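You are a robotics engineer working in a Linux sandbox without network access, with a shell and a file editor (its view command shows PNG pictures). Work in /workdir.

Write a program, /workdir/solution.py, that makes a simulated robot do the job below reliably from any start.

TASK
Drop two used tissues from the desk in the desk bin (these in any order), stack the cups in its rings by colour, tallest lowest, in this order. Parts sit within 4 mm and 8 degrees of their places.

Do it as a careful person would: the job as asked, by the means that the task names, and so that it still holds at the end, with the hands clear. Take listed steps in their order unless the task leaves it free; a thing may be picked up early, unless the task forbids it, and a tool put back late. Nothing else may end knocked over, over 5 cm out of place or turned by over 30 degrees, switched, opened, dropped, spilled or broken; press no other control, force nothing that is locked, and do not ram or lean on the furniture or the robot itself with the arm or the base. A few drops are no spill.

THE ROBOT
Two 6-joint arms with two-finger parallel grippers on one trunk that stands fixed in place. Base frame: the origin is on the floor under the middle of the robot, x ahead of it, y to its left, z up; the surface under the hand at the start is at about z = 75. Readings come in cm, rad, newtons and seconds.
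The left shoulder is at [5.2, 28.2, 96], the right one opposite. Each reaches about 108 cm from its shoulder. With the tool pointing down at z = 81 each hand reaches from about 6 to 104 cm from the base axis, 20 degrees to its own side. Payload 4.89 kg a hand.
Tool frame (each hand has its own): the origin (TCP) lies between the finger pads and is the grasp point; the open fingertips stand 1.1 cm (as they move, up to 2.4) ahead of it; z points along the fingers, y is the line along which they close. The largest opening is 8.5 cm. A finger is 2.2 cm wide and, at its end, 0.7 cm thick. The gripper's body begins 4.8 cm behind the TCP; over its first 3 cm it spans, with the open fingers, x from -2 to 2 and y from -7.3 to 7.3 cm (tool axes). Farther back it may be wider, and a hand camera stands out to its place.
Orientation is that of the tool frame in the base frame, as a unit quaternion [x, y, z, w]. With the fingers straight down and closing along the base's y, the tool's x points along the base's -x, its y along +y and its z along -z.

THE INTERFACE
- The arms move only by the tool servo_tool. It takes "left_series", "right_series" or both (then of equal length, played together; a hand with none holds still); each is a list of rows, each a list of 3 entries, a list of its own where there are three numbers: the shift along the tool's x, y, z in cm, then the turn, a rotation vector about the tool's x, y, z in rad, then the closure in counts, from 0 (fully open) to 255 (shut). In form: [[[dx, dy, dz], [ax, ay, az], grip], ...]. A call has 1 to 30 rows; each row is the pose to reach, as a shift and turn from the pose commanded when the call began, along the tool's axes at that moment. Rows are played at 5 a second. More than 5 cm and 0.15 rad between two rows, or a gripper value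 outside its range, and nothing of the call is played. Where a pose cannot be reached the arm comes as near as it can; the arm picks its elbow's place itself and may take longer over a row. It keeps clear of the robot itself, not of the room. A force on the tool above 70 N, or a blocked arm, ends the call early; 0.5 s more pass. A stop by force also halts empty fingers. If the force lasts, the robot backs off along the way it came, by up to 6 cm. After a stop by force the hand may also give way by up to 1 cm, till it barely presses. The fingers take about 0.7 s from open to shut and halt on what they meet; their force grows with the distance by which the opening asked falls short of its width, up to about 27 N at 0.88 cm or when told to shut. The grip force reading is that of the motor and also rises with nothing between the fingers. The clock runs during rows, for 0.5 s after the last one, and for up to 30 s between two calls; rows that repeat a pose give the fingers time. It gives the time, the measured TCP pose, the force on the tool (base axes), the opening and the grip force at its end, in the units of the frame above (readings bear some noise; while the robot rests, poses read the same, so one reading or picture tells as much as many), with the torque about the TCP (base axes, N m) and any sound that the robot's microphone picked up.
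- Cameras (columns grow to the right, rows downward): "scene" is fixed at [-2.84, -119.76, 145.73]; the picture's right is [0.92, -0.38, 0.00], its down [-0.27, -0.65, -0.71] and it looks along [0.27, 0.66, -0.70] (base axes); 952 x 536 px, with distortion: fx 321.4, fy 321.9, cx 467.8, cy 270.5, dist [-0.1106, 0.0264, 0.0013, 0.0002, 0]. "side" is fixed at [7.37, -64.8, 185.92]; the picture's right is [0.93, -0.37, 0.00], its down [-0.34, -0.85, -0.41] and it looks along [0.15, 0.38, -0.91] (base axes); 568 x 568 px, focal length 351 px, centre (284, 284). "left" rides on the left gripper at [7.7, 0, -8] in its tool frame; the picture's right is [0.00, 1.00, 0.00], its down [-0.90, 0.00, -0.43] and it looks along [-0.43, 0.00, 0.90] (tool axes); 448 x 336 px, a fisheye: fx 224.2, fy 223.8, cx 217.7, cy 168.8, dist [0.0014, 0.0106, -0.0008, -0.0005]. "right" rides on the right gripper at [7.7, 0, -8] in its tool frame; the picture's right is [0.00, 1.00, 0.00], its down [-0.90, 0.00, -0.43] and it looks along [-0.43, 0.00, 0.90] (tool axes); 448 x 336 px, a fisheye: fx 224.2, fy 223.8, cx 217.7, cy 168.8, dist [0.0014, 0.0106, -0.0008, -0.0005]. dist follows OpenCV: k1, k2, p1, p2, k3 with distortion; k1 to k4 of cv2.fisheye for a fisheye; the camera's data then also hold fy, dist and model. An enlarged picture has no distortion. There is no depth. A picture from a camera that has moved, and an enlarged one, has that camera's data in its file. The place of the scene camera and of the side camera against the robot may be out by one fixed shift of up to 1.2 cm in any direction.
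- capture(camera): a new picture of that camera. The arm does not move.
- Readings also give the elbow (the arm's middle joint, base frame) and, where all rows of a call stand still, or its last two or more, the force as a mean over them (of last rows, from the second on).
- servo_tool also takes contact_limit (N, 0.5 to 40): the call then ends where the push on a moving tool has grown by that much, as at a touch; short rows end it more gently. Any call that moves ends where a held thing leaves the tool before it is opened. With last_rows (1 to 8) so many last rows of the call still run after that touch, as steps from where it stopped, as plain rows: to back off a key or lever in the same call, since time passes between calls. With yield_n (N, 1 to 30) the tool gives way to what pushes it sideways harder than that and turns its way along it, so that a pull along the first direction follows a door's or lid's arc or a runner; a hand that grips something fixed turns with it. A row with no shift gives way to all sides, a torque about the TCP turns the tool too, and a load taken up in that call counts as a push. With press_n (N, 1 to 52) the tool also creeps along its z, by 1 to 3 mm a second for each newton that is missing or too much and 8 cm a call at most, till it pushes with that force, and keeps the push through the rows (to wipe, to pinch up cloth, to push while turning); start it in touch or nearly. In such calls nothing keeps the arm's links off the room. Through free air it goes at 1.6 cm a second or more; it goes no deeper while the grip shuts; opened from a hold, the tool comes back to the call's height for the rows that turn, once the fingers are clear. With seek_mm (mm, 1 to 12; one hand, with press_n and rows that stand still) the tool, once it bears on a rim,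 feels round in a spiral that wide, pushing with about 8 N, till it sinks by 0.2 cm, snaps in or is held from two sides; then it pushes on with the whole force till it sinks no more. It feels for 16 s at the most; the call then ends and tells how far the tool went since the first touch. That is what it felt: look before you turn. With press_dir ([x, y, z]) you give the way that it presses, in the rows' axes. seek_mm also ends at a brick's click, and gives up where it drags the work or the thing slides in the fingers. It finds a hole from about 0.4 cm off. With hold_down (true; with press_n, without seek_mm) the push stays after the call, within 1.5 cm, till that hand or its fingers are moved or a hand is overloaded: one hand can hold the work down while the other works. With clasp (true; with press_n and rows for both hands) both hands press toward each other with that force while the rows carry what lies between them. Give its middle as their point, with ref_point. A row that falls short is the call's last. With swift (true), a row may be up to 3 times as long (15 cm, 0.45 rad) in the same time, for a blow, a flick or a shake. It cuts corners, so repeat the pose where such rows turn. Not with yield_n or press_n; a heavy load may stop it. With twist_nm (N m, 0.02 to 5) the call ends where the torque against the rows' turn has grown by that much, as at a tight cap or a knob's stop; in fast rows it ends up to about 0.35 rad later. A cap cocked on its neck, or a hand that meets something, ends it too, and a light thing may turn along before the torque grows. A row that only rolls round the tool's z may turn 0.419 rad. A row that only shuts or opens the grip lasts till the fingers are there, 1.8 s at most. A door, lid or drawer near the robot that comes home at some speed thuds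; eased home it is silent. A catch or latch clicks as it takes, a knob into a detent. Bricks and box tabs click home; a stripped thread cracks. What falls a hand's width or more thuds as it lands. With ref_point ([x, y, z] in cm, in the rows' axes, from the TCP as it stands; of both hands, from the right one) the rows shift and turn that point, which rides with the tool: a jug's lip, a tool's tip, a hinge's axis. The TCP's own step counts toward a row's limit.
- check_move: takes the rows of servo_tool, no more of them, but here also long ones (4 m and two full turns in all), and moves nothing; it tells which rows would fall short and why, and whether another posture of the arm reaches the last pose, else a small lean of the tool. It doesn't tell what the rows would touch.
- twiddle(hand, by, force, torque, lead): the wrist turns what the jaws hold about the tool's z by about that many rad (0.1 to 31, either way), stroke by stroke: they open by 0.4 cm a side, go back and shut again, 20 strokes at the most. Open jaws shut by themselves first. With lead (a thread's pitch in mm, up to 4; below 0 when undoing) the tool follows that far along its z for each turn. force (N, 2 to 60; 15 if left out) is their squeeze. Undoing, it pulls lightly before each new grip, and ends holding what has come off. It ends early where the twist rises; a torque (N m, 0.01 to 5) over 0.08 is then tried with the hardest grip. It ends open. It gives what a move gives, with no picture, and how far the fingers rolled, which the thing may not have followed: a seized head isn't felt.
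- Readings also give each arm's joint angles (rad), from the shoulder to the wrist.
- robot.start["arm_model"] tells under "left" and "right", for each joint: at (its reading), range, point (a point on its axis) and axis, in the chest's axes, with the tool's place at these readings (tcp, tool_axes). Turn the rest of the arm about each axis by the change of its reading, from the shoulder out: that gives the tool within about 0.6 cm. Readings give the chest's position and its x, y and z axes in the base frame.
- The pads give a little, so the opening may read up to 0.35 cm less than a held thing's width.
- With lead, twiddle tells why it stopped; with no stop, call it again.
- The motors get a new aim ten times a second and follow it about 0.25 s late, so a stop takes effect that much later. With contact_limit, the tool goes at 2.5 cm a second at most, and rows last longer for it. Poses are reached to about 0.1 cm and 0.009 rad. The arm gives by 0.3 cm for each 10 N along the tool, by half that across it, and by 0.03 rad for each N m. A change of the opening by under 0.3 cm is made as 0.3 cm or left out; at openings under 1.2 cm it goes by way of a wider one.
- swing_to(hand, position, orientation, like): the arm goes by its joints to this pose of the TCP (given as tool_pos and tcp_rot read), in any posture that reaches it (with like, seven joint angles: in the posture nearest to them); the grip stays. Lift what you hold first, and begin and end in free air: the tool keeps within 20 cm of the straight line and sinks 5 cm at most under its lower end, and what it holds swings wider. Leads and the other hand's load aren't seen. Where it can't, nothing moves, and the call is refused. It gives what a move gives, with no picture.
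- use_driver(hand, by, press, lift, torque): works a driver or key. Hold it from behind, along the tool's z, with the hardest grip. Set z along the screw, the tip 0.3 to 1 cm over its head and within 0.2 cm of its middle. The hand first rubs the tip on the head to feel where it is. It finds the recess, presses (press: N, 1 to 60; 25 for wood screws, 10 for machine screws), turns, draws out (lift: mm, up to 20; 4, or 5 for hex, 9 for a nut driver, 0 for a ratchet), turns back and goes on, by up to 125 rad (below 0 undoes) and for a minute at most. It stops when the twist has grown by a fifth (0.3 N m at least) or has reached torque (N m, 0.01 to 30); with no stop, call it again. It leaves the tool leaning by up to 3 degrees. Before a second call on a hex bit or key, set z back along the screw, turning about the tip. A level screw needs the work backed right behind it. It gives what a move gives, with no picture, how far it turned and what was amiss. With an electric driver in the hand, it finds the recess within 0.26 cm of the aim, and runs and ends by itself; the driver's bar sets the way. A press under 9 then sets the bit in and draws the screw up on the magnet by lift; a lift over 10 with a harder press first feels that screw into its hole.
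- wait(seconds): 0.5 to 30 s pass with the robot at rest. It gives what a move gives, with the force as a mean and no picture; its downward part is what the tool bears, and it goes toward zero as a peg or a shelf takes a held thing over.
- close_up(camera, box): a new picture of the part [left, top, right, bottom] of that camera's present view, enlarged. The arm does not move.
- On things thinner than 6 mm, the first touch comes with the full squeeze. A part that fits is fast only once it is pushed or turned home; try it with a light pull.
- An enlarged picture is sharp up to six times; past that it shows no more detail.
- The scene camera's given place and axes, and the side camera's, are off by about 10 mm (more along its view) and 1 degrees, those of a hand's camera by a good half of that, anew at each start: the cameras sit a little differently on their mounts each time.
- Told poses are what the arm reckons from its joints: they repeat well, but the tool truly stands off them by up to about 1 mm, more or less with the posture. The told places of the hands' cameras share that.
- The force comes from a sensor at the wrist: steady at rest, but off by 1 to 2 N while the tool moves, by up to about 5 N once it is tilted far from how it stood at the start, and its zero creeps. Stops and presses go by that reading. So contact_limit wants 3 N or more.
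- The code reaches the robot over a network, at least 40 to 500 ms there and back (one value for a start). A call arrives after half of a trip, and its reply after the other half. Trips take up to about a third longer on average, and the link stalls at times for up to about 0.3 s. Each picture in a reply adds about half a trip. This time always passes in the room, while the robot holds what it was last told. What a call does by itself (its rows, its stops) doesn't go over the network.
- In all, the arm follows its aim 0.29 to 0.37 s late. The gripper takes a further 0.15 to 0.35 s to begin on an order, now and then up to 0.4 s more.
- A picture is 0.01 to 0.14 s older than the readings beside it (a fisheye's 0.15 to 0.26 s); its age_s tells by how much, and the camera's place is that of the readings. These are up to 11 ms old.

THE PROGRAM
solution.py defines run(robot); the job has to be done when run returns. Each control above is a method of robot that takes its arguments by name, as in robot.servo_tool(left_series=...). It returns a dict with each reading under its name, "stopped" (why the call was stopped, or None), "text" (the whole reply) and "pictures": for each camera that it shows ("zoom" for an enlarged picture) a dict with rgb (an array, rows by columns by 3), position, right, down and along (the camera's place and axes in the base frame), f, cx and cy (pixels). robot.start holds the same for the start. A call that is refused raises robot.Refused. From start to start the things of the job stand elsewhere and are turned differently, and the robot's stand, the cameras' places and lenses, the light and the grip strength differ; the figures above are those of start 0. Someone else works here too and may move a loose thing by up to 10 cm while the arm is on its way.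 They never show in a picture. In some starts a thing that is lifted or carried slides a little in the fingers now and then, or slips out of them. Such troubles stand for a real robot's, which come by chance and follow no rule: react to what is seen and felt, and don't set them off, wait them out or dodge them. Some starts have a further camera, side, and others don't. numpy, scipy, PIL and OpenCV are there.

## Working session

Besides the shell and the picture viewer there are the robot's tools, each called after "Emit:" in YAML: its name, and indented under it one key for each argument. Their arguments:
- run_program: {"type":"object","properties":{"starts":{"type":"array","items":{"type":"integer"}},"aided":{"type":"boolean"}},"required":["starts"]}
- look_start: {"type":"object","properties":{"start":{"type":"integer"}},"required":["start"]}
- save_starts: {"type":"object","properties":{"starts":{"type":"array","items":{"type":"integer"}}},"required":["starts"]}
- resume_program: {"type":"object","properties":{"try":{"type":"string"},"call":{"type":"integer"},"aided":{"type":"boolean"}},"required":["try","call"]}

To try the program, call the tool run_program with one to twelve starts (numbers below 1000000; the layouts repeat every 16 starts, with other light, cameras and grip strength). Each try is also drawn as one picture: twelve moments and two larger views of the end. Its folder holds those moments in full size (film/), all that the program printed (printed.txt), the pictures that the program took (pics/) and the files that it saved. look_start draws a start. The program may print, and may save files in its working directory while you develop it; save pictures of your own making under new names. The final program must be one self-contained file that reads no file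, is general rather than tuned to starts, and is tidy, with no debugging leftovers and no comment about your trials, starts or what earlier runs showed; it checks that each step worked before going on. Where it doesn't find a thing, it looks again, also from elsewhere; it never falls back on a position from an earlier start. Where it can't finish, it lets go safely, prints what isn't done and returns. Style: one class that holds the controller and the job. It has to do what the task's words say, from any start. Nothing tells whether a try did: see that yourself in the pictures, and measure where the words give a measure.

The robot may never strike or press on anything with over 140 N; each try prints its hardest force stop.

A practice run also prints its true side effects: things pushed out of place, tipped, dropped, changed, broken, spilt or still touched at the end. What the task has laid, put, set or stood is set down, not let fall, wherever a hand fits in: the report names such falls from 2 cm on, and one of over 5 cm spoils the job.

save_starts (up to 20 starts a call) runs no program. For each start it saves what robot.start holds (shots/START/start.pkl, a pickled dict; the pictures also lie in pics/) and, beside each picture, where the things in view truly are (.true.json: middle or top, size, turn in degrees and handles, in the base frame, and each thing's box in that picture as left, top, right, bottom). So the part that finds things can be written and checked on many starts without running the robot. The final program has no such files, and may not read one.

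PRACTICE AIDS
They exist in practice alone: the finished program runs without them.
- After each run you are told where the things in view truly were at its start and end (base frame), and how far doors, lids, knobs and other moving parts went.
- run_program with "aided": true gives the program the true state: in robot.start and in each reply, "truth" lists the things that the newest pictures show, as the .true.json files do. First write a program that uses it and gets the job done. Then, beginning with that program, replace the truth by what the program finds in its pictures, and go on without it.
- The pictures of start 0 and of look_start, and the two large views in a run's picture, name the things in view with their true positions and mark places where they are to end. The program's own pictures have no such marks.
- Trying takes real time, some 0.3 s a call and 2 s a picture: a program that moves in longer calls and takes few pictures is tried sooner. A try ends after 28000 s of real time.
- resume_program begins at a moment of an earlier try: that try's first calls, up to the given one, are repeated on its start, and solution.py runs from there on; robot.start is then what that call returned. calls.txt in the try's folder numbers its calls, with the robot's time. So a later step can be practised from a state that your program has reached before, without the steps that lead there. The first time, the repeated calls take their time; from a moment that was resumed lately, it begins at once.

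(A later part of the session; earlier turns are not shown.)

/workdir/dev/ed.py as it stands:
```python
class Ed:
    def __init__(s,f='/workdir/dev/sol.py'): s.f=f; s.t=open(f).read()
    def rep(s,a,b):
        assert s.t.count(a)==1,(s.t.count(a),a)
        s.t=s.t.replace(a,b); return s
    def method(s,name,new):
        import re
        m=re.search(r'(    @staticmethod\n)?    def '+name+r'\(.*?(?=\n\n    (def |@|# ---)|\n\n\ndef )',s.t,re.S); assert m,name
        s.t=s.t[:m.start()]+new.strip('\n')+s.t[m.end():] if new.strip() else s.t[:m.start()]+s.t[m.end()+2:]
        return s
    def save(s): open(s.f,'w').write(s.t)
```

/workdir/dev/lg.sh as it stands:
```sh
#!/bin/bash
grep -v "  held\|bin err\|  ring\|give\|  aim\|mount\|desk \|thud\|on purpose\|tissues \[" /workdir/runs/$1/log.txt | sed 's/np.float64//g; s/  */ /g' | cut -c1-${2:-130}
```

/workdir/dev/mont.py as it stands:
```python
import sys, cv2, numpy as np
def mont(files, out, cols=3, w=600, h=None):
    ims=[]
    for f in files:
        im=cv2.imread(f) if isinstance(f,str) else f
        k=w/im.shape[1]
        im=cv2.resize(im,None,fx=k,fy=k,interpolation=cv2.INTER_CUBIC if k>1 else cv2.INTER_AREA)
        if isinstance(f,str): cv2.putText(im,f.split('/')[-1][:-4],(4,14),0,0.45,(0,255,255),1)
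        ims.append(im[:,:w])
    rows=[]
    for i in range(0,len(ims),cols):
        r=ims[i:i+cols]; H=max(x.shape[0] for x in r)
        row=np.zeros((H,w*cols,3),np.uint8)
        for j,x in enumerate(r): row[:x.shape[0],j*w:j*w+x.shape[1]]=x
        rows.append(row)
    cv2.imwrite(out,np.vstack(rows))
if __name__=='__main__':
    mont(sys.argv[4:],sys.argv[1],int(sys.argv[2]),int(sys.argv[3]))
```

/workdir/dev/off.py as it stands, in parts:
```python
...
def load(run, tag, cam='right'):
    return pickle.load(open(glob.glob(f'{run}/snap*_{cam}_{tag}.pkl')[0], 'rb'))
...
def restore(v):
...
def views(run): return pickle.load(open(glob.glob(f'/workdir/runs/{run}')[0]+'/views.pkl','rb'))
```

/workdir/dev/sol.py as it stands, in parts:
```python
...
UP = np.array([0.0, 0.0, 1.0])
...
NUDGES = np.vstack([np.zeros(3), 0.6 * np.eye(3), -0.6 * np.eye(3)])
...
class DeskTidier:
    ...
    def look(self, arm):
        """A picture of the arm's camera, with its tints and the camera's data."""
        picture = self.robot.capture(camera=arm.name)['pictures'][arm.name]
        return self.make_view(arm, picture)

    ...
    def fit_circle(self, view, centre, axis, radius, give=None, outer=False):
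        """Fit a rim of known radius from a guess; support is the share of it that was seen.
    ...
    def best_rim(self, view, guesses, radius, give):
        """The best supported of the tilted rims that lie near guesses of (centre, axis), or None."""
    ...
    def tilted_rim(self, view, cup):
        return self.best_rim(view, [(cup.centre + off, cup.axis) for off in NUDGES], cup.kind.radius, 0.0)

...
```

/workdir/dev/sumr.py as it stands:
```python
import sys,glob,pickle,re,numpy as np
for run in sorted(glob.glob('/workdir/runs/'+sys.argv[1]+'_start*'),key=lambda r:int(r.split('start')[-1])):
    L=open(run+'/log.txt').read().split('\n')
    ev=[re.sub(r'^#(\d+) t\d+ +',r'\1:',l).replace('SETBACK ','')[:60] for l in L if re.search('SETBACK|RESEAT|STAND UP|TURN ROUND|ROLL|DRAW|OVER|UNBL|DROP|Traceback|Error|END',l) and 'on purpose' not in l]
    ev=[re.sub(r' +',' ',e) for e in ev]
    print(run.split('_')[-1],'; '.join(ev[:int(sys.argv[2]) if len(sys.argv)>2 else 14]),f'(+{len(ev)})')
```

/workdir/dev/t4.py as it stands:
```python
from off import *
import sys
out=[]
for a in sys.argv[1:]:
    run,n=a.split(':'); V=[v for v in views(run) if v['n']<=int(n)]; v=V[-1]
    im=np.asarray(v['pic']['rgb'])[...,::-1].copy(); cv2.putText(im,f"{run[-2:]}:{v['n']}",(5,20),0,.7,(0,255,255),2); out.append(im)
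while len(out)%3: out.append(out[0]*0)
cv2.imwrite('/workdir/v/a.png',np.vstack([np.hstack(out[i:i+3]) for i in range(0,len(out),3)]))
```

```bash
cd /workdir/dev; grep -v "bin err\|mount\|desk " ../runs/034_start41/log.txt | sed 's/np.float64//g; s/  */ /g' | cut -c1-150 | head -50
```

```text
#3 t360 spot coffee cup [] [([59.0, -19.1, 78.1], 84)]
#3 t360 spot short cup [([59.0, -18.9], 0.94), ([70.7, 0.6], 0.55)] [([59.0, -19.1, 78.1], 84)]
#11 t373 lying [ 59.05 -19.06 78.2 ] head 92 tilt 83 0.85 err [0.05 0.04 0.1 ] 84
#11 t373 STAND UP [ 53.5 -42.51]
#12 t373 pose [ 58.9 -14.8 78.7] [-88. 0. -26.] gap 2.93
#20 t391 TAKE short cup [ 58.92 -14.18 78.61]
#25 t397 give 0.32
#28 t405 held [0.76 0.11 0.53] [52.3 1.7] z 97.4 open 6.84 1.1 err [ 0.08 -0.24 0.22] tilt 6.3 7
#29 t405 pose [ 53.1 -43.2 84. ] [-112. -2. 66.] gap 2.48
#31 t411 held [0.79 0.26 0.39] [51.5 4.8] z 90.6 open 6.84 0.1 err [-0.17 -0.23 0.3 ] tilt 3.4 11
 # 33 t 416.5 ['stopped in row 16 (right hand): the force on the tool changed by as much as was asked; the']
#35 t418 held [1.38 0.07 0.18] [51.3 0.2] z 84.3 open 6.88 0.9 err [-0.01 -0.22 0.32] tilt 4.7 9
#45 t437 ring white level 1 [-0.14 -0.1 ] 87.4
#47 t440 ring brown level 0 [ 0.01 -0.01] []
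#49 t444 spot coffee cup [] []
#52 t446 pose [ 53.6 -42.1 83.8] [3. 0. 0.] gap 5.94
#60 t458 TAKE short cup [ 53.4 -42. 85. ]
#65 t464 held [ 0.1 -0.01 -0.74] [ 2.4 -2.1] z 84.2 open 6.88 0.7 err [-0.27 0.08 0.27] tilt 3.4 5
#65 t464 give 0.4
#66 t464 pose [52.7 14. 89. ] [2. 2. 2.] gap 2.93
#69 t472 held [ 0.12 -0.03 -0.77] [ 2.1 -1.6] z 99.6 open 6.88 0.8 err [-0.22 0.09 0.26] tilt 0.7 3
#69 t472 aim [-0.31 -0.21]
 # 71 t 479.3 ['stopped in row 23 (right hand): the force on the tool changed by as much as was asked; the']
#73 t480 held [ 0.13 -0. -0.97] [ 0.4 -2.6] z 89.8 open 6.88 1.2 err [-0.28 0.04 0.38] tilt 1.9 2
#78 t488 ring white level 2 [ 0.12 -0.13] 90.27
#78 t488 END
```

```bash
cd /workdir; cp dev/sol.py dev/sol_034.py; cat > solution.py <<'E'
import sys; sys.path.insert(0,'/workdir/dev')
from wrap import Logged, Slipper
class S(Slipper): skip=True
def run(robot): S(robot).run()
E
```

```text
(no output)
```

Emit:
run_program:
  starts: [45,46,47,48,49,50]
  aided: true

```text
start 45: the program ran to its end; ended at 394 s after 253 calls; force stops 0; side effects: none; picture: runs/035_start45/film.png
truly, at the start (base frame, cm): used tissue middle [37.9, 36.3, 76.1], its own corners [[29.7, 44.1, 75.0], [33.8, 34.2, 77.0], [44.5, 29.6, 78.5], [42.5, 39.7, 78.3]], 69% lying open; desk bin middle [48.7, 12.9, 79.9], turned 13.0 degrees; used tissue middle [39.0, 54.4, 76.1], its own corners [[33.3, 58.0, 79.3], [33.0, 47.5, 75.2], [46.3, 48.8, 78.4], [46.3, 62.1, 75.0]], 75% lying open; tall used paper cup middle [47.5, -8.0, 80.8], turned 76.0 degrees; short used paper cup middle [36.2, -23.7, 79.8], turned 169.0 degrees; used coffee cup middle [35.6, -8.7, 78.0], turned -85.0 degrees; used coffee cup middle [51.7, -23.7, 78.0], turned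 -67.0 degrees; used coffee cup middle [40.9, -34.5, 78.0], turned -79.0 degrees; bottle cap middle [75.5, -23.7, 94.0], turned -90.0 degrees; drinking bottle middle [75.5, -23.5, 84.5], turned -90.0 degrees; large notebook cover middle [63.0, 31.7, 75.7], turned to 1.1 degrees (shut 0.0, open 175.0); wet wipe middle [77.8, 51.1, 80.4], its own corners [[71.5, 46.7, 80.3], [70.8, 53.7, 80.7], [84.2, 55.1, 80.7], [84.9, 48.1, 80.3]], 36% lying open; earbud case lid middle [76.4, 33.0, 77.1], turned to -0.0 degrees (shut 0.0, open 105.0); wipes lid middle [77.2, 57.0, 82.5], turned to 170.0 degrees (shut 0.0, open 150.0); earbud case middle [76.5, 33.0, 75.7], turned -78.0 degrees; wet wipes pack middle [77.8, 51.1, 78.5], turned -84.0 degrees
truly, at the end (base frame, cm): used tissue middle [37.9, 36.3, 76.1], its own corners [[29.7, 44.1, 75.0], [33.8, 34.2, 77.0], [44.5, 29.6, 78.5], [42.5, 39.7, 78.3]], 69% lying open; desk bin middle [48.7, 12.9, 79.9], turned 13.0 degrees; used tissue middle [39.0, 54.4, 76.1], its own corners [[33.3, 58.0, 79.3], [33.0, 47.5, 75.2], [46.3, 48.8, 78.4], [46.3, 62.1, 75.0]], 75% lying open; tall used paper cup middle [58.5, 20.3, 81.9], turned 77.0 degrees; short used paper cup middle [58.4, 20.3, 85.6], turned 167.0 degrees; used coffee cup middle [60.6, 10.6, 79.2], turned -106.0 degrees; used coffee cup middle [60.5, 10.6, 81.5], turned -104.0 degrees; used coffee cup middle [60.5, 10.6, 83.8], turned -105.0 degrees; click pad middle [71.8, 12.3, 76.6], slid to -0.0 (shut 0.0, open 0.1); laptop lid middle [94.2, 12.0, 86.5], turned to 115.5 degrees (shut 0.0, open 115.0); space key middle [76.9, 12.5, 76.6], slid to -0.0 (shut 0.0, open 0.1); second alt key middle [77.0, 5.7, 76.6], slid to -0.0 (shut 0.0, open 0.1); letter m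 key middle [78.7, 9.9, 76.6], slid to -0.0 (shut 0.0, open 0.1); letter n key middle [78.7, 11.8, 76.6], slid to -0.0 (shut 0.0, open 0.1); comma key middle [78.8, 8.0, 76.6], slid to -0.0 (shut 0.0, open 0.1); letter b key middle [78.7, 13.7, 76.6], slid to -0.0 (shut 0.0, open 0.1)
truly, parts that move: large notebook cover turns from 0 (shut) to 175 (open) degrees: 1.1 at the start, 1 to 1.1 on the way, 1.1 at the end; earbud case lid turns from 0 (shut) to 105 (open) degrees: -0 at the start, -0 to -0 on the way, -0 at the end; wipes lid turns from 0 (shut) to 150 (open) degrees: 170 at the start, 170 to 170 on the way, 170 at the end; forward arrow key slides from 0 (shut) to 1 (open) mm: -0 at the start, -0 to -0 on the way, -0 at the end; down arrow key slides from 0 (shut) to 1 (open) mm: -0 at the start, -0 to -0 on the way, -0 at the end; up arrow key slides from 0 (shut) to 1 (open) mm: -0 at the start, -0 to -0 on the way, -0 at the end; second shift key slides from 0 (shut) to 1 (open) mm: -0 at the start, -0 to -0 on the way, -0 at the end; click pad slides from 0 (shut) to 1 (open) mm: -0 at the start, -0 to -0 on the way, -0 at the end
Done.

start 46: the program ran to its end; ended at 983 s after 586 calls; force stops 0; side effects: none; picture: runs/035_start46/film.png
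truly, at the start (base frame, cm): used tissue middle [38.1, 32.2, 77.1], its own corners [[29.5, 39.0, 75.0], [34.5, 30.9, 77.7], [44.6, 25.1, 79.4], [43.2, 36.0, 79.2]], 61% lying open; desk bin middle [38.9, 12.7, 79.6], turned 77.0 degrees; used tissue middle [39.0, 49.4, 76.1], its own corners [[33.3, 53.0, 79.3], [33.0, 42.5, 75.2], [46.3, 43.8, 78.4], [46.3, 57.1, 75.0]], 75% lying open; tall used paper cup middle [50.4, -16.8, 80.8], turned 104.0 degrees; short used paper cup middle [39.0, -27.6, 79.8], turned 59.0 degrees; used coffee cup middle [40.0, -16.7, 78.0], turned -57.0 degrees; used coffee cup middle [50.2, -28.1, 78.0], turned -106.0 degrees; used coffee cup middle [44.5, -39.5, 78.0], turned -85.0 degrees; bottle cap middle [75.5, -28.7, 94.0], turned -90.0 degrees; wipes lid middle [77.2, 52.0, 82.5], turned to 170.0 degrees (shut 0.0, open 150.0); wet wipe middle [77.8, 46.1, 80.4], its own corners [[71.5, 41.7, 80.3], [70.8, 48.7, 80.7], [84.2, 50.1, 80.7], [84.9, 43.1, 80.3]], 36% lying open; wet wipes pack middle [77.8, 46.1, 78.5], turned -84.0 degrees; large notebook cover middle [63.7, 27.3, 75.5], turned to -0.0 degrees (shut 0.0, open 175.0); large notebook middle [62.5, 27.1, 75.2], turned -118.0 degrees; small notebook cover middle [76.3, 43.3, 75.4], turned to -0.0 degrees (shut 0.0, open 175.0); drinking bottle middle [75.5, -28.5, 84.5], turned -90.0 degrees
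truly, at the end (base frame, cm): used tissue middle [37.8, 32.0, 76.9], its own corners [[28.5, 38.6, 75.0], [35.1, 29.6, 77.6], [44.5, 25.0, 79.4], [42.7, 36.3, 79.2]], 61% lying open; desk bin middle [38.9, 12.7, 79.6], turned 77.0 degrees; used tissue middle [39.0, 49.4, 76.1], its own corners [[33.3, 53.0, 79.3], [33.0, 42.5, 75.2], [46.3, 43.8, 78.4], [46.3, 57.1, 75.0]], 75% lying open; tall used paper cup middle [36.5, 24.4, 81.6], turned 156.0 degrees; short used paper cup middle [36.5, 24.4, 85.3], turned 111.0 degrees; used coffee cup middle [46.5, 22.3, 78.8], turned 17.0 degrees; used coffee cup middle [46.5, 22.3, 81.0], turned -50.0 degrees; used coffee cup middle [46.5, 22.3, 83.3], turned -25.0 degrees; large notebook middle [62.5, 27.2, 75.2], turned -118.0 degrees; large notebook cover middle [63.8, 27.4, 75.5], turned to -0.0 degrees (shut 0.0, open 175.0)
truly, parts that move: wipes lid turns from 0 (shut) to 150 (open) degrees: 170 at the start, 170 to 170 on the way, 170 at the end; large notebook cover turns from 0 (shut) to 175 (open) degrees: -0 at the start, -0 to -0 on the way, -0 at the end; small notebook cover turns from 0 (shut) to 175 (open) degrees: -0 at the start, -0 to -0 on the way, -0 at the end; forward arrow key slides from 0 (shut) to 1 (open) mm: -0 at the start, -0 to -0 on the way, -0 at the end; down arrow key slides from 0 (shut) to 1 (open) mm: -0 at the start, -0 to -0 on the way, -0 at the end; up arrow key slides from 0 (shut) to 1 (open) mm: -0 at the start, -0 to -0 on the way, -0 at the end; back arrow key slides from 0 (shut) to 1 (open) mm: -0 at the start, -0 to -0 on the way, -0 at the end; end key slides from 0 (shut) to 1 (open) mm: -0 at the start, -0 to -0 on the way, -0 at the end
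Done.

start 47: the program ran to its end; ended at 401 s after 231 calls; force stops 0; side effects: none; picture: runs/035_start47/film.png
truly, at the start (base frame, cm): used tissue middle [37.9, 36.3, 76.1], its own corners [[29.7, 44.1, 75.0], [33.8, 34.2, 77.0], [44.5, 29.6, 78.5], [42.5, 39.7, 78.3]], 69% lying open; desk bin middle [36.6, 12.4, 79.6], turned -99.0 degrees; used tissue middle [39.0, 54.4, 76.1], its own corners [[33.3, 58.0, 79.3], [32.9, 47.5, 75.2], [46.3, 48.8, 78.4], [46.3, 62.1, 75.0]], 75% lying open; tall used paper cup middle [51.9, -10.3, 80.8], turned -2.0 degrees; short used paper cup middle [32.5, -23.0, 79.8], turned 142.0 degrees; used coffee cup middle [37.0, -9.6, 78.0], turned -97.0 degrees; used coffee cup middle [52.8, -21.6, 78.0], turned -69.0 degrees; used coffee cup middle [44.4, -34.6, 78.0], turned -84.0 degrees; large notebook middle [62.4, 32.2, 75.2], turned -118.0 degrees; large notebook cover middle [63.7, 32.3, 75.5], turned to -0.0 degrees (shut 0.0, open 175.0); wipes lid middle [77.2, 57.0, 82.5], turned to 170.0 degrees (shut 0.0, open 150.0); wet wipe middle [77.8, 51.1, 80.4], its own corners [[71.5, 46.7, 80.3], [70.7, 53.7, 80.7], [84.2, 55.1, 80.7], [84.9, 48.1, 80.3]], 36% lying open; bottle cap middle [75.5, -23.7, 94.0], turned -90.0 degrees; wet wipes pack middle [77.8, 51.2, 78.5], turned -84.0 degrees; small notebook cover middle [76.3, 48.3, 75.4], turned to -0.0 degrees (shut 0.0, open 175.0); small notebook middle [76.3, 48.3, 75.2], turned 39.0 degrees
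truly, at the end (base frame, cm): used tissue middle [37.9, 36.3, 76.1], its own corners [[29.7, 44.1, 75.0], [33.8, 34.2, 77.0], [44.5, 29.6, 78.5], [42.5, 39.7, 78.3]], 69% lying open; desk bin middle [36.6, 12.4, 79.6], turned -99.0 degrees; used tissue middle [39.0, 54.4, 76.1], its own corners [[33.3, 58.0, 79.3], [32.9, 47.5, 75.2], [46.3, 48.8, 78.4], [46.3, 62.1, 75.0]], 75% lying open; tall used paper cup middle [39.9, 0.9, 81.6], turned 51.0 degrees; short used paper cup middle [39.9, 0.9, 85.2], turned 141.0 degrees; used coffee cup middle [30.2, 2.3, 78.8], turned 175.0 degrees; used coffee cup middle [30.2, 2.3, 81.2], turned 0.0 degrees; used coffee cup middle [30.2, 2.3, 83.3], turned -22.0 degrees
truly, parts that move: large notebook cover turns from 0 (shut) to 175 (open) degrees: -0 at the start, -0 to -0 on the way, -0 at the end; wipes lid turns from 0 (shut) to 150 (open) degrees: 170 at the start, 170 to 170 on the way, 170 at the end; small notebook cover turns from 0 (shut) to 175 (open) degrees: -0 at the start, -0 to -0 on the way, -0 at the end; forward arrow key slides from 0 (shut) to 1 (open) mm: -0 at the start, -0 to -0 on the way, -0 at the end; down arrow key slides from 0 (shut) to 1 (open) mm: -0 at the start, -0 to -0 on the way, -0 at the end; end key slides from 0 (shut) to 1 (open) mm: -0 at the start, -0 to -0 on the way, -0 at the end; click pad slides from 0 (shut) to 1 (open) mm: -0 at the start, -0 to -0 on the way, -0 at the end; up arrow key slides from 0 (shut) to 1 (open) mm: -0 at the start, -0 to -0 on the way, -0 at the end
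Done.

start 48: the program ran to its end; ended at 658 s after 401 calls; force stops 0; side effects: none; picture: runs/035_start48/film.png
truly, at the start (base frame, cm): used tissue middle [44.0, 44.4, 76.1], its own corners [[38.3, 48.0, 79.3], [38.0, 37.5, 75.2], [51.3, 38.8, 78.4], [51.3, 52.1, 75.0]], 75% lying open; desk bin middle [52.6, 1.0, 79.6], turned -31.0 degrees; used tissue middle [42.9, 26.3, 76.1], its own corners [[34.7, 34.1, 75.0], [38.8, 24.2, 77.0], [49.5, 19.6, 78.5], [47.5, 29.7, 78.3]], 69% lying open; tall used paper cup middle [55.5, -23.9, 80.8], turned -91.0 degrees; short used paper cup middle [37.5, -33.0, 79.8], turned 73.0 degrees; used coffee cup middle [38.4, -23.0, 78.0], turned -104.0 degrees; used coffee cup middle [52.4, -33.2, 78.0], turned -74.0 degrees; used coffee cup middle [43.9, -43.4, 78.0], turned -116.0 degrees; bottle cap middle [80.5, -33.7, 94.0], turned -90.0 degrees; drinking bottle middle [80.5, -33.5, 84.5], turned -90.0 degrees; charging plug middle [61.5, -41.9, 75.4], turned 90.0 degrees; sticky note middle [70.0, -64.0, 106.0], turned 180.0 degrees; large notebook cover middle [68.7, 22.3, 75.5], turned to -0.0 degrees (shut 0.0, open 175.0)
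truly, at the end (base frame, cm): used tissue middle [44.0, 44.4, 76.1], its own corners [[38.3, 48.0, 79.3], [38.0, 37.5, 75.2], [51.3, 38.8, 78.4], [51.3, 52.1, 75.0]], 75% lying open; desk bin middle [52.6, 1.0, 79.6], turned -31.0 degrees; used tissue middle [42.9, 26.3, 76.1], its own corners [[34.7, 34.1, 75.0], [38.8, 24.2, 77.0], [49.5, 19.6, 78.5], [47.5, 29.7, 78.3]], 69% lying open; tall used paper cup middle [64.4, -0.4, 81.6], turned -143.0 degrees; short used paper cup middle [64.4, -0.4, 85.2], turned 82.0 degrees; used coffee cup middle [59.3, -9.1, 78.8], turned -102.0 degrees; used coffee cup middle [59.3, -9.1, 81.0], turned -57.0 degrees; used coffee cup middle [59.3, -9.1, 83.3], turned -105.0 degrees; bottle cap middle [80.5, -33.7, 94.0], turned -90.0 degrees; click pad middle [76.8, 2.3, 76.6], slid to -0.0 (shut 0.0, open 0.1); up arrow key middle [82.1, -8.3, 76.6], slid to -0.0 (shut 0.0, open 0.1); second shift key middle [83.9, -9.0, 76.6], slid to -0.0 (shut 0.0, open 0.1); drinking bottle middle [80.5, -33.5, 84.5], turned -90.0 degrees; enter key middle [85.6, -9.4, 76.6], slid to -0.0 (shut 0.0, open 0.1); space key middle [81.9, 2.5, 76.6], slid to -0.0 (shut 0.0, open 0.1); backslash key middle [87.4, -10.1, 76.6], slid to -0.0 (shut 0.0, open 0.1)
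truly, parts that move: large notebook cover turns from 0 (shut) to 175 (open) degrees: -0 at the start, -0 to -0 on the way, -0 at the end; click pad slides from 0 (shut) to 1 (open) mm: -0 at the start, -0 to -0 on the way, -0 at the end; space key slides from 0 (shut) to 1 (open) mm: -0 at the start, -0 to -0 on the way, -0 at the end; second shift key slides from 0 (shut) to 1 (open) mm: -0 at the start, -0 to -0 on the way, -0 at the end; enter key slides from 0 (shut) to 1 (open) mm: -0 at the start, -0 to -0 on the way, -0 at the end; shift key slides from 0 (shut) to 1 (open) mm: -0 at the start, -0 to -0 on the way, -0 at the end; laptop lid turns from 0 (shut) to 115 (open) degrees: 115.5 at the start, 115.5 to 115.6 on the way, 115.6 at the end; backspace key slides from 0 (shut) to 1 (open) mm: -0 at the start, -0 to -0 on the way, -0 at the end
Done.

start 49: the program ran to its end; ended at 507 s after 257 calls; force stops 0; side effects: none; picture: runs/035_start49/film.png
truly, at the start (base frame, cm): used tissue middle [37.9, 41.3, 76.1], its own corners [[29.7, 49.1, 75.0], [33.8, 39.2, 77.0], [44.5, 34.6, 78.5], [42.5, 44.7, 78.3]], 69% lying open; desk bin middle [38.2, 15.2, 79.6], turned 99.0 degrees; used tissue middle [39.0, 59.4, 76.1], its own corners [[33.3, 63.0, 79.3], [32.9, 52.5, 75.2], [46.3, 53.8, 78.4], [46.3, 67.1, 75.0]], 75% lying open; tall used paper cup middle [48.5, -8.5, 80.8], turned 132.0 degrees; short used paper cup middle [30.6, -20.9, 79.8], turned -17.0 degrees; used coffee cup middle [35.1, -7.9, 78.0], turned -77.0 degrees; used coffee cup middle [47.7, -18.7, 78.0], turned -94.0 degrees; used coffee cup middle [40.7, -31.1, 78.0], turned -117.0 degrees; wipes lid middle [77.2, 62.0, 82.5], turned to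 170.0 degrees (shut 0.0, open 150.0); wet wipe middle [77.8, 56.1, 80.4], its own corners [[71.5, 51.7, 80.3], [70.7, 58.7, 80.7], [84.2, 60.1, 80.7], [84.9, 53.1, 80.3]], 36% lying open; bottle cap middle [75.5, -18.7, 94.0], turned -90.0 degrees; wet wipes pack middle [77.8, 56.2, 78.5], turned -84.0 degrees; large notebook cover middle [63.7, 37.3, 75.5], turned to -0.0 degrees (shut 0.0, open 175.0); large notebook middle [62.4, 37.2, 75.2], turned -118.0 degrees; small notebook cover middle [76.3, 53.3, 75.4], turned to -0.0 degrees (shut 0.0, open 175.0); small notebook middle [76.3, 53.3, 75.2], turned 39.0 degrees
truly, at the end (base frame, cm): used tissue middle [37.8, 41.2, 76.0], its own corners [[29.6, 49.1, 75.0], [32.9, 37.7, 78.6], [44.4, 34.7, 78.4], [42.4, 44.6, 78.3]], 71% lying open; desk bin middle [38.2, 15.2, 79.6], turned 99.0 degrees; used tissue middle [39.0, 59.4, 76.1], its own corners [[33.3, 63.0, 79.3], [32.9, 52.5, 75.2], [46.3, 53.8, 78.4], [46.3, 67.1, 75.0]], 75% lying open; tall used paper cup middle [31.4, 25.3, 81.6], turned 77.0 degrees; short used paper cup middle [31.4, 25.3, 85.3], turned -13.0 degrees; used coffee cup middle [41.5, 26.8, 78.8], turned -121.0 degrees; used coffee cup middle [41.5, 26.8, 81.0], turned -121.0 degrees; used coffee cup middle [41.5, 26.8, 83.1], turned -54.0 degrees; large notebook middle [62.4, 37.2, 75.2], turned -118.0 degrees; large notebook cover middle [63.7, 37.3, 75.5], turned to -0.0 degrees (shut 0.0, open 175.0); click pad middle [71.8, 17.4, 76.6], slid to -0.0 (shut 0.0, open 0.1)
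truly, parts that move: wipes lid turns from 0 (shut) to 150 (open) degrees: 170 at the start, 170 to 170 on the way, 170 at the end; large notebook cover turns from 0 (shut) to 175 (open) degrees: -0 at the start, -0 to -0 on the way, -0 at the end; small notebook cover turns from 0 (shut) to 175 (open) degrees: -0 at the start, -0 to -0 on the way, -0 at the end; click pad slides from 0 (shut) to 1 (open) mm: -0 at the start, -0 to -0 on the way, -0 at the end; fn key slides from 0 (shut) to 1 (open) mm: -0 at the start, -0 to -0 on the way, -0 at the end; ctrl key slides from 0 (shut) to 1 (open) mm: -0 at the start, -0 to -0 on the way, -0 at the end; earbud case lid turns from 0 (shut) to 105 (open) degrees: -0 at the start, -0 to -0 on the way, -0 at the end; space key slides from 0 (shut) to 1 (open) mm: -0 at the start, -0 to -0 on the way, -0 at the end
Done.

start 50: the program ran to its end; ended at 622 s after 380 calls; force stops 0; side effects: none; picture: runs/035_start50/film.png
truly, at the start (base frame, cm): used tissue middle [42.9, 26.3, 76.1], its own corners [[34.7, 34.1, 75.0], [38.8, 24.2, 77.0], [49.5, 19.6, 78.5], [47.5, 29.7, 78.3]], 69% lying open; desk bin middle [50.8, -1.2, 79.6], turned -32.0 degrees; used tissue middle [44.0, 44.4, 76.1], its own corners [[38.3, 48.0, 79.3], [37.9, 37.5, 75.2], [51.3, 38.8, 78.4], [51.3, 52.1, 75.0]], 75% lying open; tall used paper cup middle [50.8, -23.1, 80.8], turned -95.0 degrees; short used paper cup middle [40.1, -31.8, 79.8], turned 120.0 degrees; used coffee cup middle [41.0, -22.0, 78.0], turned -90.0 degrees; used coffee cup middle [53.4, -34.8, 78.0], turned -101.0 degrees; used coffee cup middle [49.5, -46.0, 78.0], turned -95.0 degrees; bottle cap middle [80.5, -33.7, 94.0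], turned -90.0 degrees; large notebook middle [67.4, 22.2, 75.2], turned -118.0 degrees; large notebook cover middle [68.7, 22.3, 75.5], turned to -0.0 degrees (shut 0.0, open 175.0); drinking bottle middle [80.5, -33.5, 84.5], turned -90.0 degrees; charging plug middle [61.5, -41.9, 75.4], turned 90.0 degrees; click pad middle [76.8, 2.4, 76.6], slid to -0.0 (shut 0.0, open 0.1); second shift key middle [83.9, -9.0, 76.6], slid to -0.0 (shut 0.0, open 0.1)
truly, at the end (base frame, cm): used tissue middle [42.9, 26.3, 76.1], its own corners [[34.7, 34.1, 75.0], [38.8, 24.2, 77.0], [49.5, 19.6, 78.5], [47.5, 29.7, 78.3]], 69% lying open; desk bin middle [50.8, -1.2, 79.6], turned -32.0 degrees; used tissue middle [44.0, 44.4, 76.1], its own corners [[38.3, 48.0, 79.3], [37.9, 37.5, 75.2], [51.3, 38.8, 78.4], [51.3, 52.1, 75.0]], 75% lying open; tall used paper cup middle [62.9, -2.8, 81.6], turned -105.0 degrees; short used paper cup middle [62.9, -2.8, 85.2], turned 120.0 degrees; used coffee cup middle [57.7, -11.2, 78.8], turned -133.0 degrees; used coffee cup middle [57.7, -11.2, 81.0], turned -88.0 degrees; used coffee cup middle [57.7, -11.2, 83.2], turned -65.0 degrees; bottle cap middle [80.5, -33.7, 94.0], turned -90.0 degrees; drinking bottle middle [80.5, -33.5, 84.5], turned -90.0 degrees; up arrow key middle [82.1, -8.2, 76.6], slid to -0.0 (shut 0.0, open 0.1); click pad middle [76.8, 2.4, 76.6], slid to -0.0 (shut 0.0, open 0.1); second shift key middle [83.9, -9.0, 76.6], slid to -0.0 (shut 0.0, open 0.1); enter key middle [85.6, -9.4, 76.6], slid to -0.0 (shut 0.0, open 0.1); space key middle [81.9, 2.5, 76.6], slid to -0.0 (shut 0.0, open 0.1)
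truly, parts that move: large notebook cover turns from 0 (shut) to 175 (open) degrees: -0 at the start, -0 to -0 on the way, -0 at the end; click pad slides from 0 (shut) to 1 (open) mm: -0 at the start, -0 to -0 on the way, -0 at the end; second shift key slides from 0 (shut) to 1 (open) mm: -0 at the start, -0 to -0 on the way, -0 at the end; space key slides from 0 (shut) to 1 (open) mm: -0 at the start, -0 to -0 on the way, -0 at the end; enter key slides from 0 (shut) to 1 (open) mm: -0 at the start, -0 to -0 on the way, -0 at the end; backspace key slides from 0 (shut) to 1 (open) mm: -0 at the start, -0 to -0 on the way, -0 at the end; shift key slides from 0 (shut) to 1 (open) mm: -0 at the start, -0 to -0 on the way, -0 at the end; laptop lid turns from 0 (shut) to 115 (open) degrees: 115.5 at the start, 115.5 to 115.5 on the way, 115.5 at the end
Done.
```

```bash
cd /workdir/dev; python3 sumr.py 035 30
```

```text
start45 95:DROP coffee cup [56.32 -4.95 83.27] 9 23; 97:the coffee cup slipped out of the fingers; 153:DROP coffee cup [56.48 -7.67 83.3 ] 7 21; 155:the coffee cup slipped out of the fingers; 193:RESEAT brown [-0.16 0.06 0.19]; 253:END cpu 23 (+6)
start46 32:the tall cup is no longer where it was; 87:DROP short cup [ 46.22 -20.77 92.03] 6 23; 90:the short cup slipped out of the fingers; 109:STAND UP [ 59. -18.48]; 109:TURN ROUND [ 59. -18.48]; 144:STAND UP [57. -2.98]; 232:DROP coffee cup [58.24 16.06 83.29] 17 23; 235:the coffee cup slipped out of the fingers; 268:the coffee cup is no longer where it was; 297:the coffee cup is no longer where it was; 330:the coffee cup is no longer where it was; 363:the coffee cup is no longer where it was; 396:the coffee cup is no longer where it was; 478:RESEAT brown [-0.01 -0.01 0.29]; 531:RESEAT brown [-0.03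 -0.02 0.28]; 554:RESEAT brown [-0.15 -0.19 0.18]; 586:END cpu 75 (+17)
start47 125:DROP coffee cup [ 33.41 -11.39 83.19] 9 20; 127:the coffee cup slipped out of the fingers; 183:DROP coffee cup [ 35.4 -17.3 83.32] 8 22; 185:the coffee cup slipped out of the fingers; 231:END cpu 22 (+5)
start48 40:DROP tall cup [64.93 -5.18 91.29] 11 16; 42:the tall cup slipped out of the fingers; 65:STAND UP [ 62.96 -23.01]; 110:STAND UP [ 57.96 -47.01]; 110:TURN ROUND [ 57.96 -47.01]; 145:STAND UP [ 63.46 -22.51]; 236:RESEAT white [0.04 0.06 0.5 ]; 276:DROP coffee cup [ 49.46 -18.26 83.31] 5 15; 278:the coffee cup slipped out of the fingers; 343:RESEAT brown [0.04 0.03 0.22]; 401:END cpu 53 (+11)
start49 97:DROP coffee cup [55.51 -2.55 83.25] 9 23; 100:the coffee cup slipped out of the fingers; 155:DROP coffee cup [54.51 -5.57 83.31] 6 23; 158:the coffee cup slipped out of the fingers; 196:RESEAT brown [0.06 0.04 0.19]; 257:END cpu 20 (+6)
start50 44:DROP tall cup [ 64.01 -17.3 90.53] 8 17; 46:the tall cup slipped out of the fingers; 122:RESEAT white [-0.01 -0.16 0.47]; 196:DROP coffee cup [ 54.01 -22.67 83.68] 5 15; 198:the coffee cup slipped out of the fingers; 240:RESEAT brown [-0.12 -0.12 0.4 ]; 268:RESEAT brown [0.12 0.09 0.38]; 325:RESEAT brown [ 0.07 -0.01 0.18]; 348:RESEAT brown [-0.07 -0.02 0.3 ]; 380:END cpu 33 (+10)
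```

```bash
cd /workdir/dev; bash lg.sh 035_start46 170 | awk -F'[# ]' '$2>=230 && $2<=440' | head -50; python3 t4.py 035_start46:235 035_start46:268 035_start46:297
```

```text
#232 t407 pose [46.3 22.5 81.9] [44. -0. 0.] gap 0.26
#232 t407 DROP coffee cup [58.24 16.06 83.29] 17 23
#235 t415 SETBACK the coffee cup slipped out of the fingers
#247 t435 spot coffee cup [] []
#249 t437 spot coffee cup [] []
#251 t440 spot coffee cup [] []
#253 t444 spot coffee cup [] []
#255 t449 spot coffee cup [] []
#257 t454 spot coffee cup [] []
#259 t459 spot coffee cup [([57.9, 17.2], 0.46)] []
#262 t462 pose [57.4 16. 81. ] [-0. 0. 0.] gap 4.73
#268 t472 SETBACK the coffee cup is no longer where it was
#280 t492 spot coffee cup [] []
#282 t494 spot coffee cup [] []
#284 t497 spot coffee cup [] []
#286 t500 spot coffee cup [] []
#288 t505 spot coffee cup [([59.0, 17.3], 0.47)] []
#291 t509 pose [57.4 16. 81. ] [-0. 0. 0.] gap 4.73
#297 t519 SETBACK the coffee cup is no longer where it was
#309 t539 spot coffee cup [] []
#311 t541 spot coffee cup [] []
#313 t544 spot coffee cup [] []
#315 t548 spot coffee cup [] []
#317 t552 spot coffee cup [] []
#319 t557 spot coffee cup [] []
#321 t562 spot coffee cup [([58.4, 17.3], 0.48)] []
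#324 t566 pose [57.4 16. 80.9] [-0. 0. 0.] gap 4.64
#330 t575 SETBACK the coffee cup is no longer where it was
#342 t595 spot coffee cup [] []
#344 t597 spot coffee cup [] []
#346 t600 spot coffee cup [] []
#348 t604 spot coffee cup [] []
#350 t609 spot coffee cup [] []
#352 t614 spot coffee cup [] []
#354 t618 spot coffee cup [([58.0, 17.2], 0.51)] []
#357 t622 pose [57.4 16. 81. ] [-0. 0. 0.] gap 4.68
#363 t631 SETBACK the coffee cup is no longer where it was
#375 t651 spot coffee cup [] []
#377 t653 spot coffee cup [] []
#379 t656 spot coffee cup [] []
#381 t660 spot coffee cup [] []
#383 t664 spot coffee cup [] []
#385 t669 spot coffee cup [] []
#387 t674 spot coffee cup [([57.9, 16.9], 0.5)] []
#390 t678 pose [57.4 16. 81. ] [-0. 0. 0.] gap 4.73
#396 t687 SETBACK the coffee cup is no longer where it was
#408 t707 spot coffee cup [] []
#410 t709 spot coffee cup [] []
#412 t712 spot coffee cup [] []
#414 t716 spot coffee cup [] []
```

View /workdir/v/a.png

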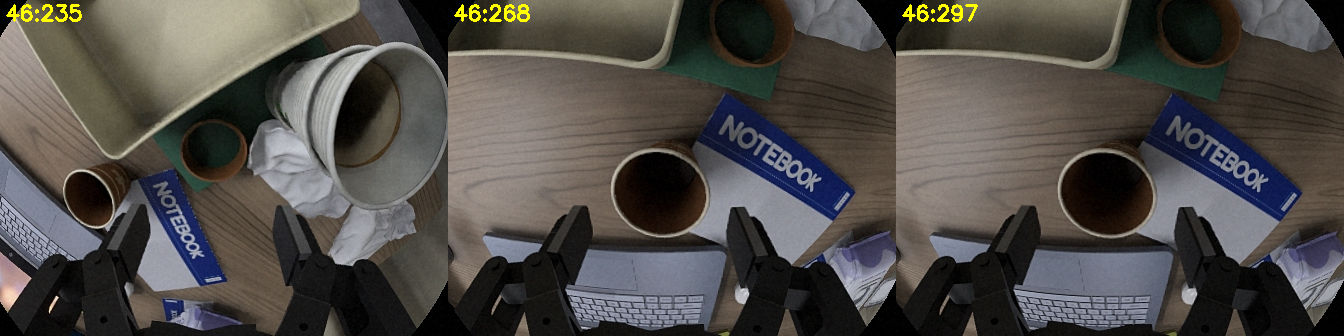

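```bash
cd /workdir/dev; cat > t6.py <<'E'
from off import *
V=views('035_start46')
for v in V:
  if 262<v['n']<=268:
    J,w=restore(v); cup=[c for c in J.cups if c.centre[1]>10][0]; print(v['n'],cup.centre,cup.axis,[(t['centre'],t['tilt']) for t in v['truth'] if 'coffee' in t['name']])
    for r in (J.fit_circle(w,cup.centre,UP,cup.kind.radius),J.tilted_rim(w,cup)):
        print('  ',r and (r.centre-cup.centre,r.axis,round(r.support,2)))
E
python3 t6.py; bash lg.sh 035_start46 170 | awk -F'[# ]' '$2>=414 && $2<=480' | head -20
```

```text
266 [57.39 15.95 80.93] [0. 0. 1.] [([57.7, 16.3, 78.3], 9), ([50.2, -28.1, 78.0], 0), ([44.5, -39.5, 78.0], 0)]
   (array([-0.03,  0.03,  0.32]), array([0., 0., 1.]), np.float64(0.79))
   (array([-0.02, -0.02,  0.29]), array([-0.09, -0.13,  0.99]), np.float64(0.89))
268 [57.36 15.98 81.25] [0. 0. 1.] [([57.7, 16.3, 78.3], 9), ([50.2, -28.1, 78.0], 0), ([44.5, -39.5, 78.0], 0)]
   (array([-0.38,  0.25,  0.6 ]), array([0., 0., 1.]), np.float64(0.6))
   (array([ 0.03, -0.06, -0.07]), array([-0.09, -0.12,  0.99]), np.float64(0.79))
#414 t716 spot coffee cup [] []
#416 t720 spot coffee cup [] []
#418 t725 spot coffee cup [] []
#420 t730 spot coffee cup [([57.9, 17.0], 0.51)] []
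#423 t734 pose [57.4 16. 81. ] [-0. 0. 0.] gap 4.73
#431 t746 TAKE coffee cup [56.95 16.3 81.74]
#437 t751 pose [46.2 22.4 82.3] [38. 7. 3.] gap 0.86
#451 t776 pose [ 50.1 -28.1 81.2] [-3. 0. 0.] gap 2.84
#459 t789 TAKE coffee cup [ 50.08 -28.07 80.98]
#466 t796 pose [46.4 22.4 83.9] [38. -0. 0.] gap 1.14
#478 t821 RESEAT brown [-0.01 -0.01 0.29]
#479 t821 pose [46.4 22.3 84.3] [38. 0. 0.] gap 1.1
```

```bash
cd /workdir/dev; cat > t6.py <<'E'
from off import *
R=[]
for run in sorted(glob.glob('/workdir/runs/035_*'))+sorted(glob.glob('/workdir/runs/028_*')):
  for v in pickle.load(open(run+'/views.pkl','rb')):
    if v['by']!=['approach']: continue
    J,w=restore(v); p=v['pose'][:3]
    C=[c for c in J.cups if not c.fallen and np.linalg.norm((c.centre-p)[:2])<3]
    if not C: continue
    cup=C[0]; T=min([t for t in v['truth'] if 'cup' in t['name']],key=lambda t:np.linalg.norm(t['centre']-cup.centre))
    a=J.fit_circle(w,cup.centre,UP,cup.kind.radius); b=J.fit_circle(w,cup.centre,UP,cup.kind.radius,0.0)
    if a and b: R.append((p[2]-cup.centre[2],T['tilt'],np.degrees(np.arccos(b.axis[2])),a.support,b.support,np.linalg.norm(a.centre-b.centre)))
R=np.array(R)
for lo,hi in ((6,30),(2,6),(-3,2)):
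    m=(R[:,0]>lo)&(R[:,0]<hi)&(R[:,1]<2); print(lo,m.sum(),'tilt',np.percentile(R[m,2],[50,90,100]),'dsupp',np.percentile(R[m,4]-R[m,3],[50,90,100]),'d',np.percentile(R[m,5],[50,90,100]))
print(R[R[:,1]>=2])
E
python3 t6.py
```

```text
6 84 tilt [0.38 0.76 1.48] dsupp [0.   0.   0.01] d [0.01 0.04 0.05]
2 81 tilt [0.48 0.84 1.7 ] dsupp [0.   0.   0.01] d [0.02 0.05 0.08]
-3 81 tilt [0.57 0.91 1.51] dsupp [0.   0.01 0.04] d [0.03 0.07 0.1 ]
[[13.09  9.    9.12  0.79  0.89  0.05]
 [ 4.15  9.    8.52  0.6   0.79  0.85]
 [13.13  9.    8.98  0.85  0.92  0.15]
 [ 4.06  9.    8.79  0.6   0.81  0.91]
 [13.15  9.    8.85  0.83  0.89  0.06]
 [ 4.17  9.    8.47  0.57  0.81  0.71]
 [13.05  9.    9.05  0.82  0.88  0.06]
 [ 4.18  9.    8.55  0.54  0.82  0.7 ]
 [13.04  9.    8.88  0.83  0.89  0.09]
 [ 4.1   9.    8.71  0.61  0.81  0.8 ]
 [13.08  9.    9.01  0.88  0.88  0.23]
 [ 4.05  9.    8.53  0.6   0.81  0.81]
 [ 0.14  9.    3.46  0.54  0.68  0.09]]
```

```bash
cd /workdir/dev; cat > e.py <<'E'
from ed import Ed
e=Ed()
e.rep("""            view = self.look(arm)
            rim = self.tilted_rim(view, cup) if cup.fallen else self.fit_circle(view, cup.centre, UP, kind.radius)
""","""            rim = self.rim_of(self.look(arm), cup)
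""")
e.method('tilted_rim','''    def rim_of(self, view, cup):
        """A cup's rim as it shows near where it was, or None. A standing cup's is level unless it clearly tilts."""
        rim = self.best_rim(view, [(cup.centre + off, cup.axis) for off in NUDGES], cup.kind.radius, 0.0)
        if cup.fallen or (rim and rim.axis[2] < np.cos(0.06)):
            return rim
        return self.fit_circle(view, cup.centre, UP, cup.kind.radius)
''')
e.save()
E
python3 e.py; grep -n "tilted_rim" sol.py; cd ..; cat > solution.py <<'E'
import sys; sys.path.insert(0,'/workdir/dev')
from wrap import Logged, Slipper
class S(Slipper): skip=True; seed=1; drops=3
def run(robot): S(robot).run()
E
```

```text
(no output)
```

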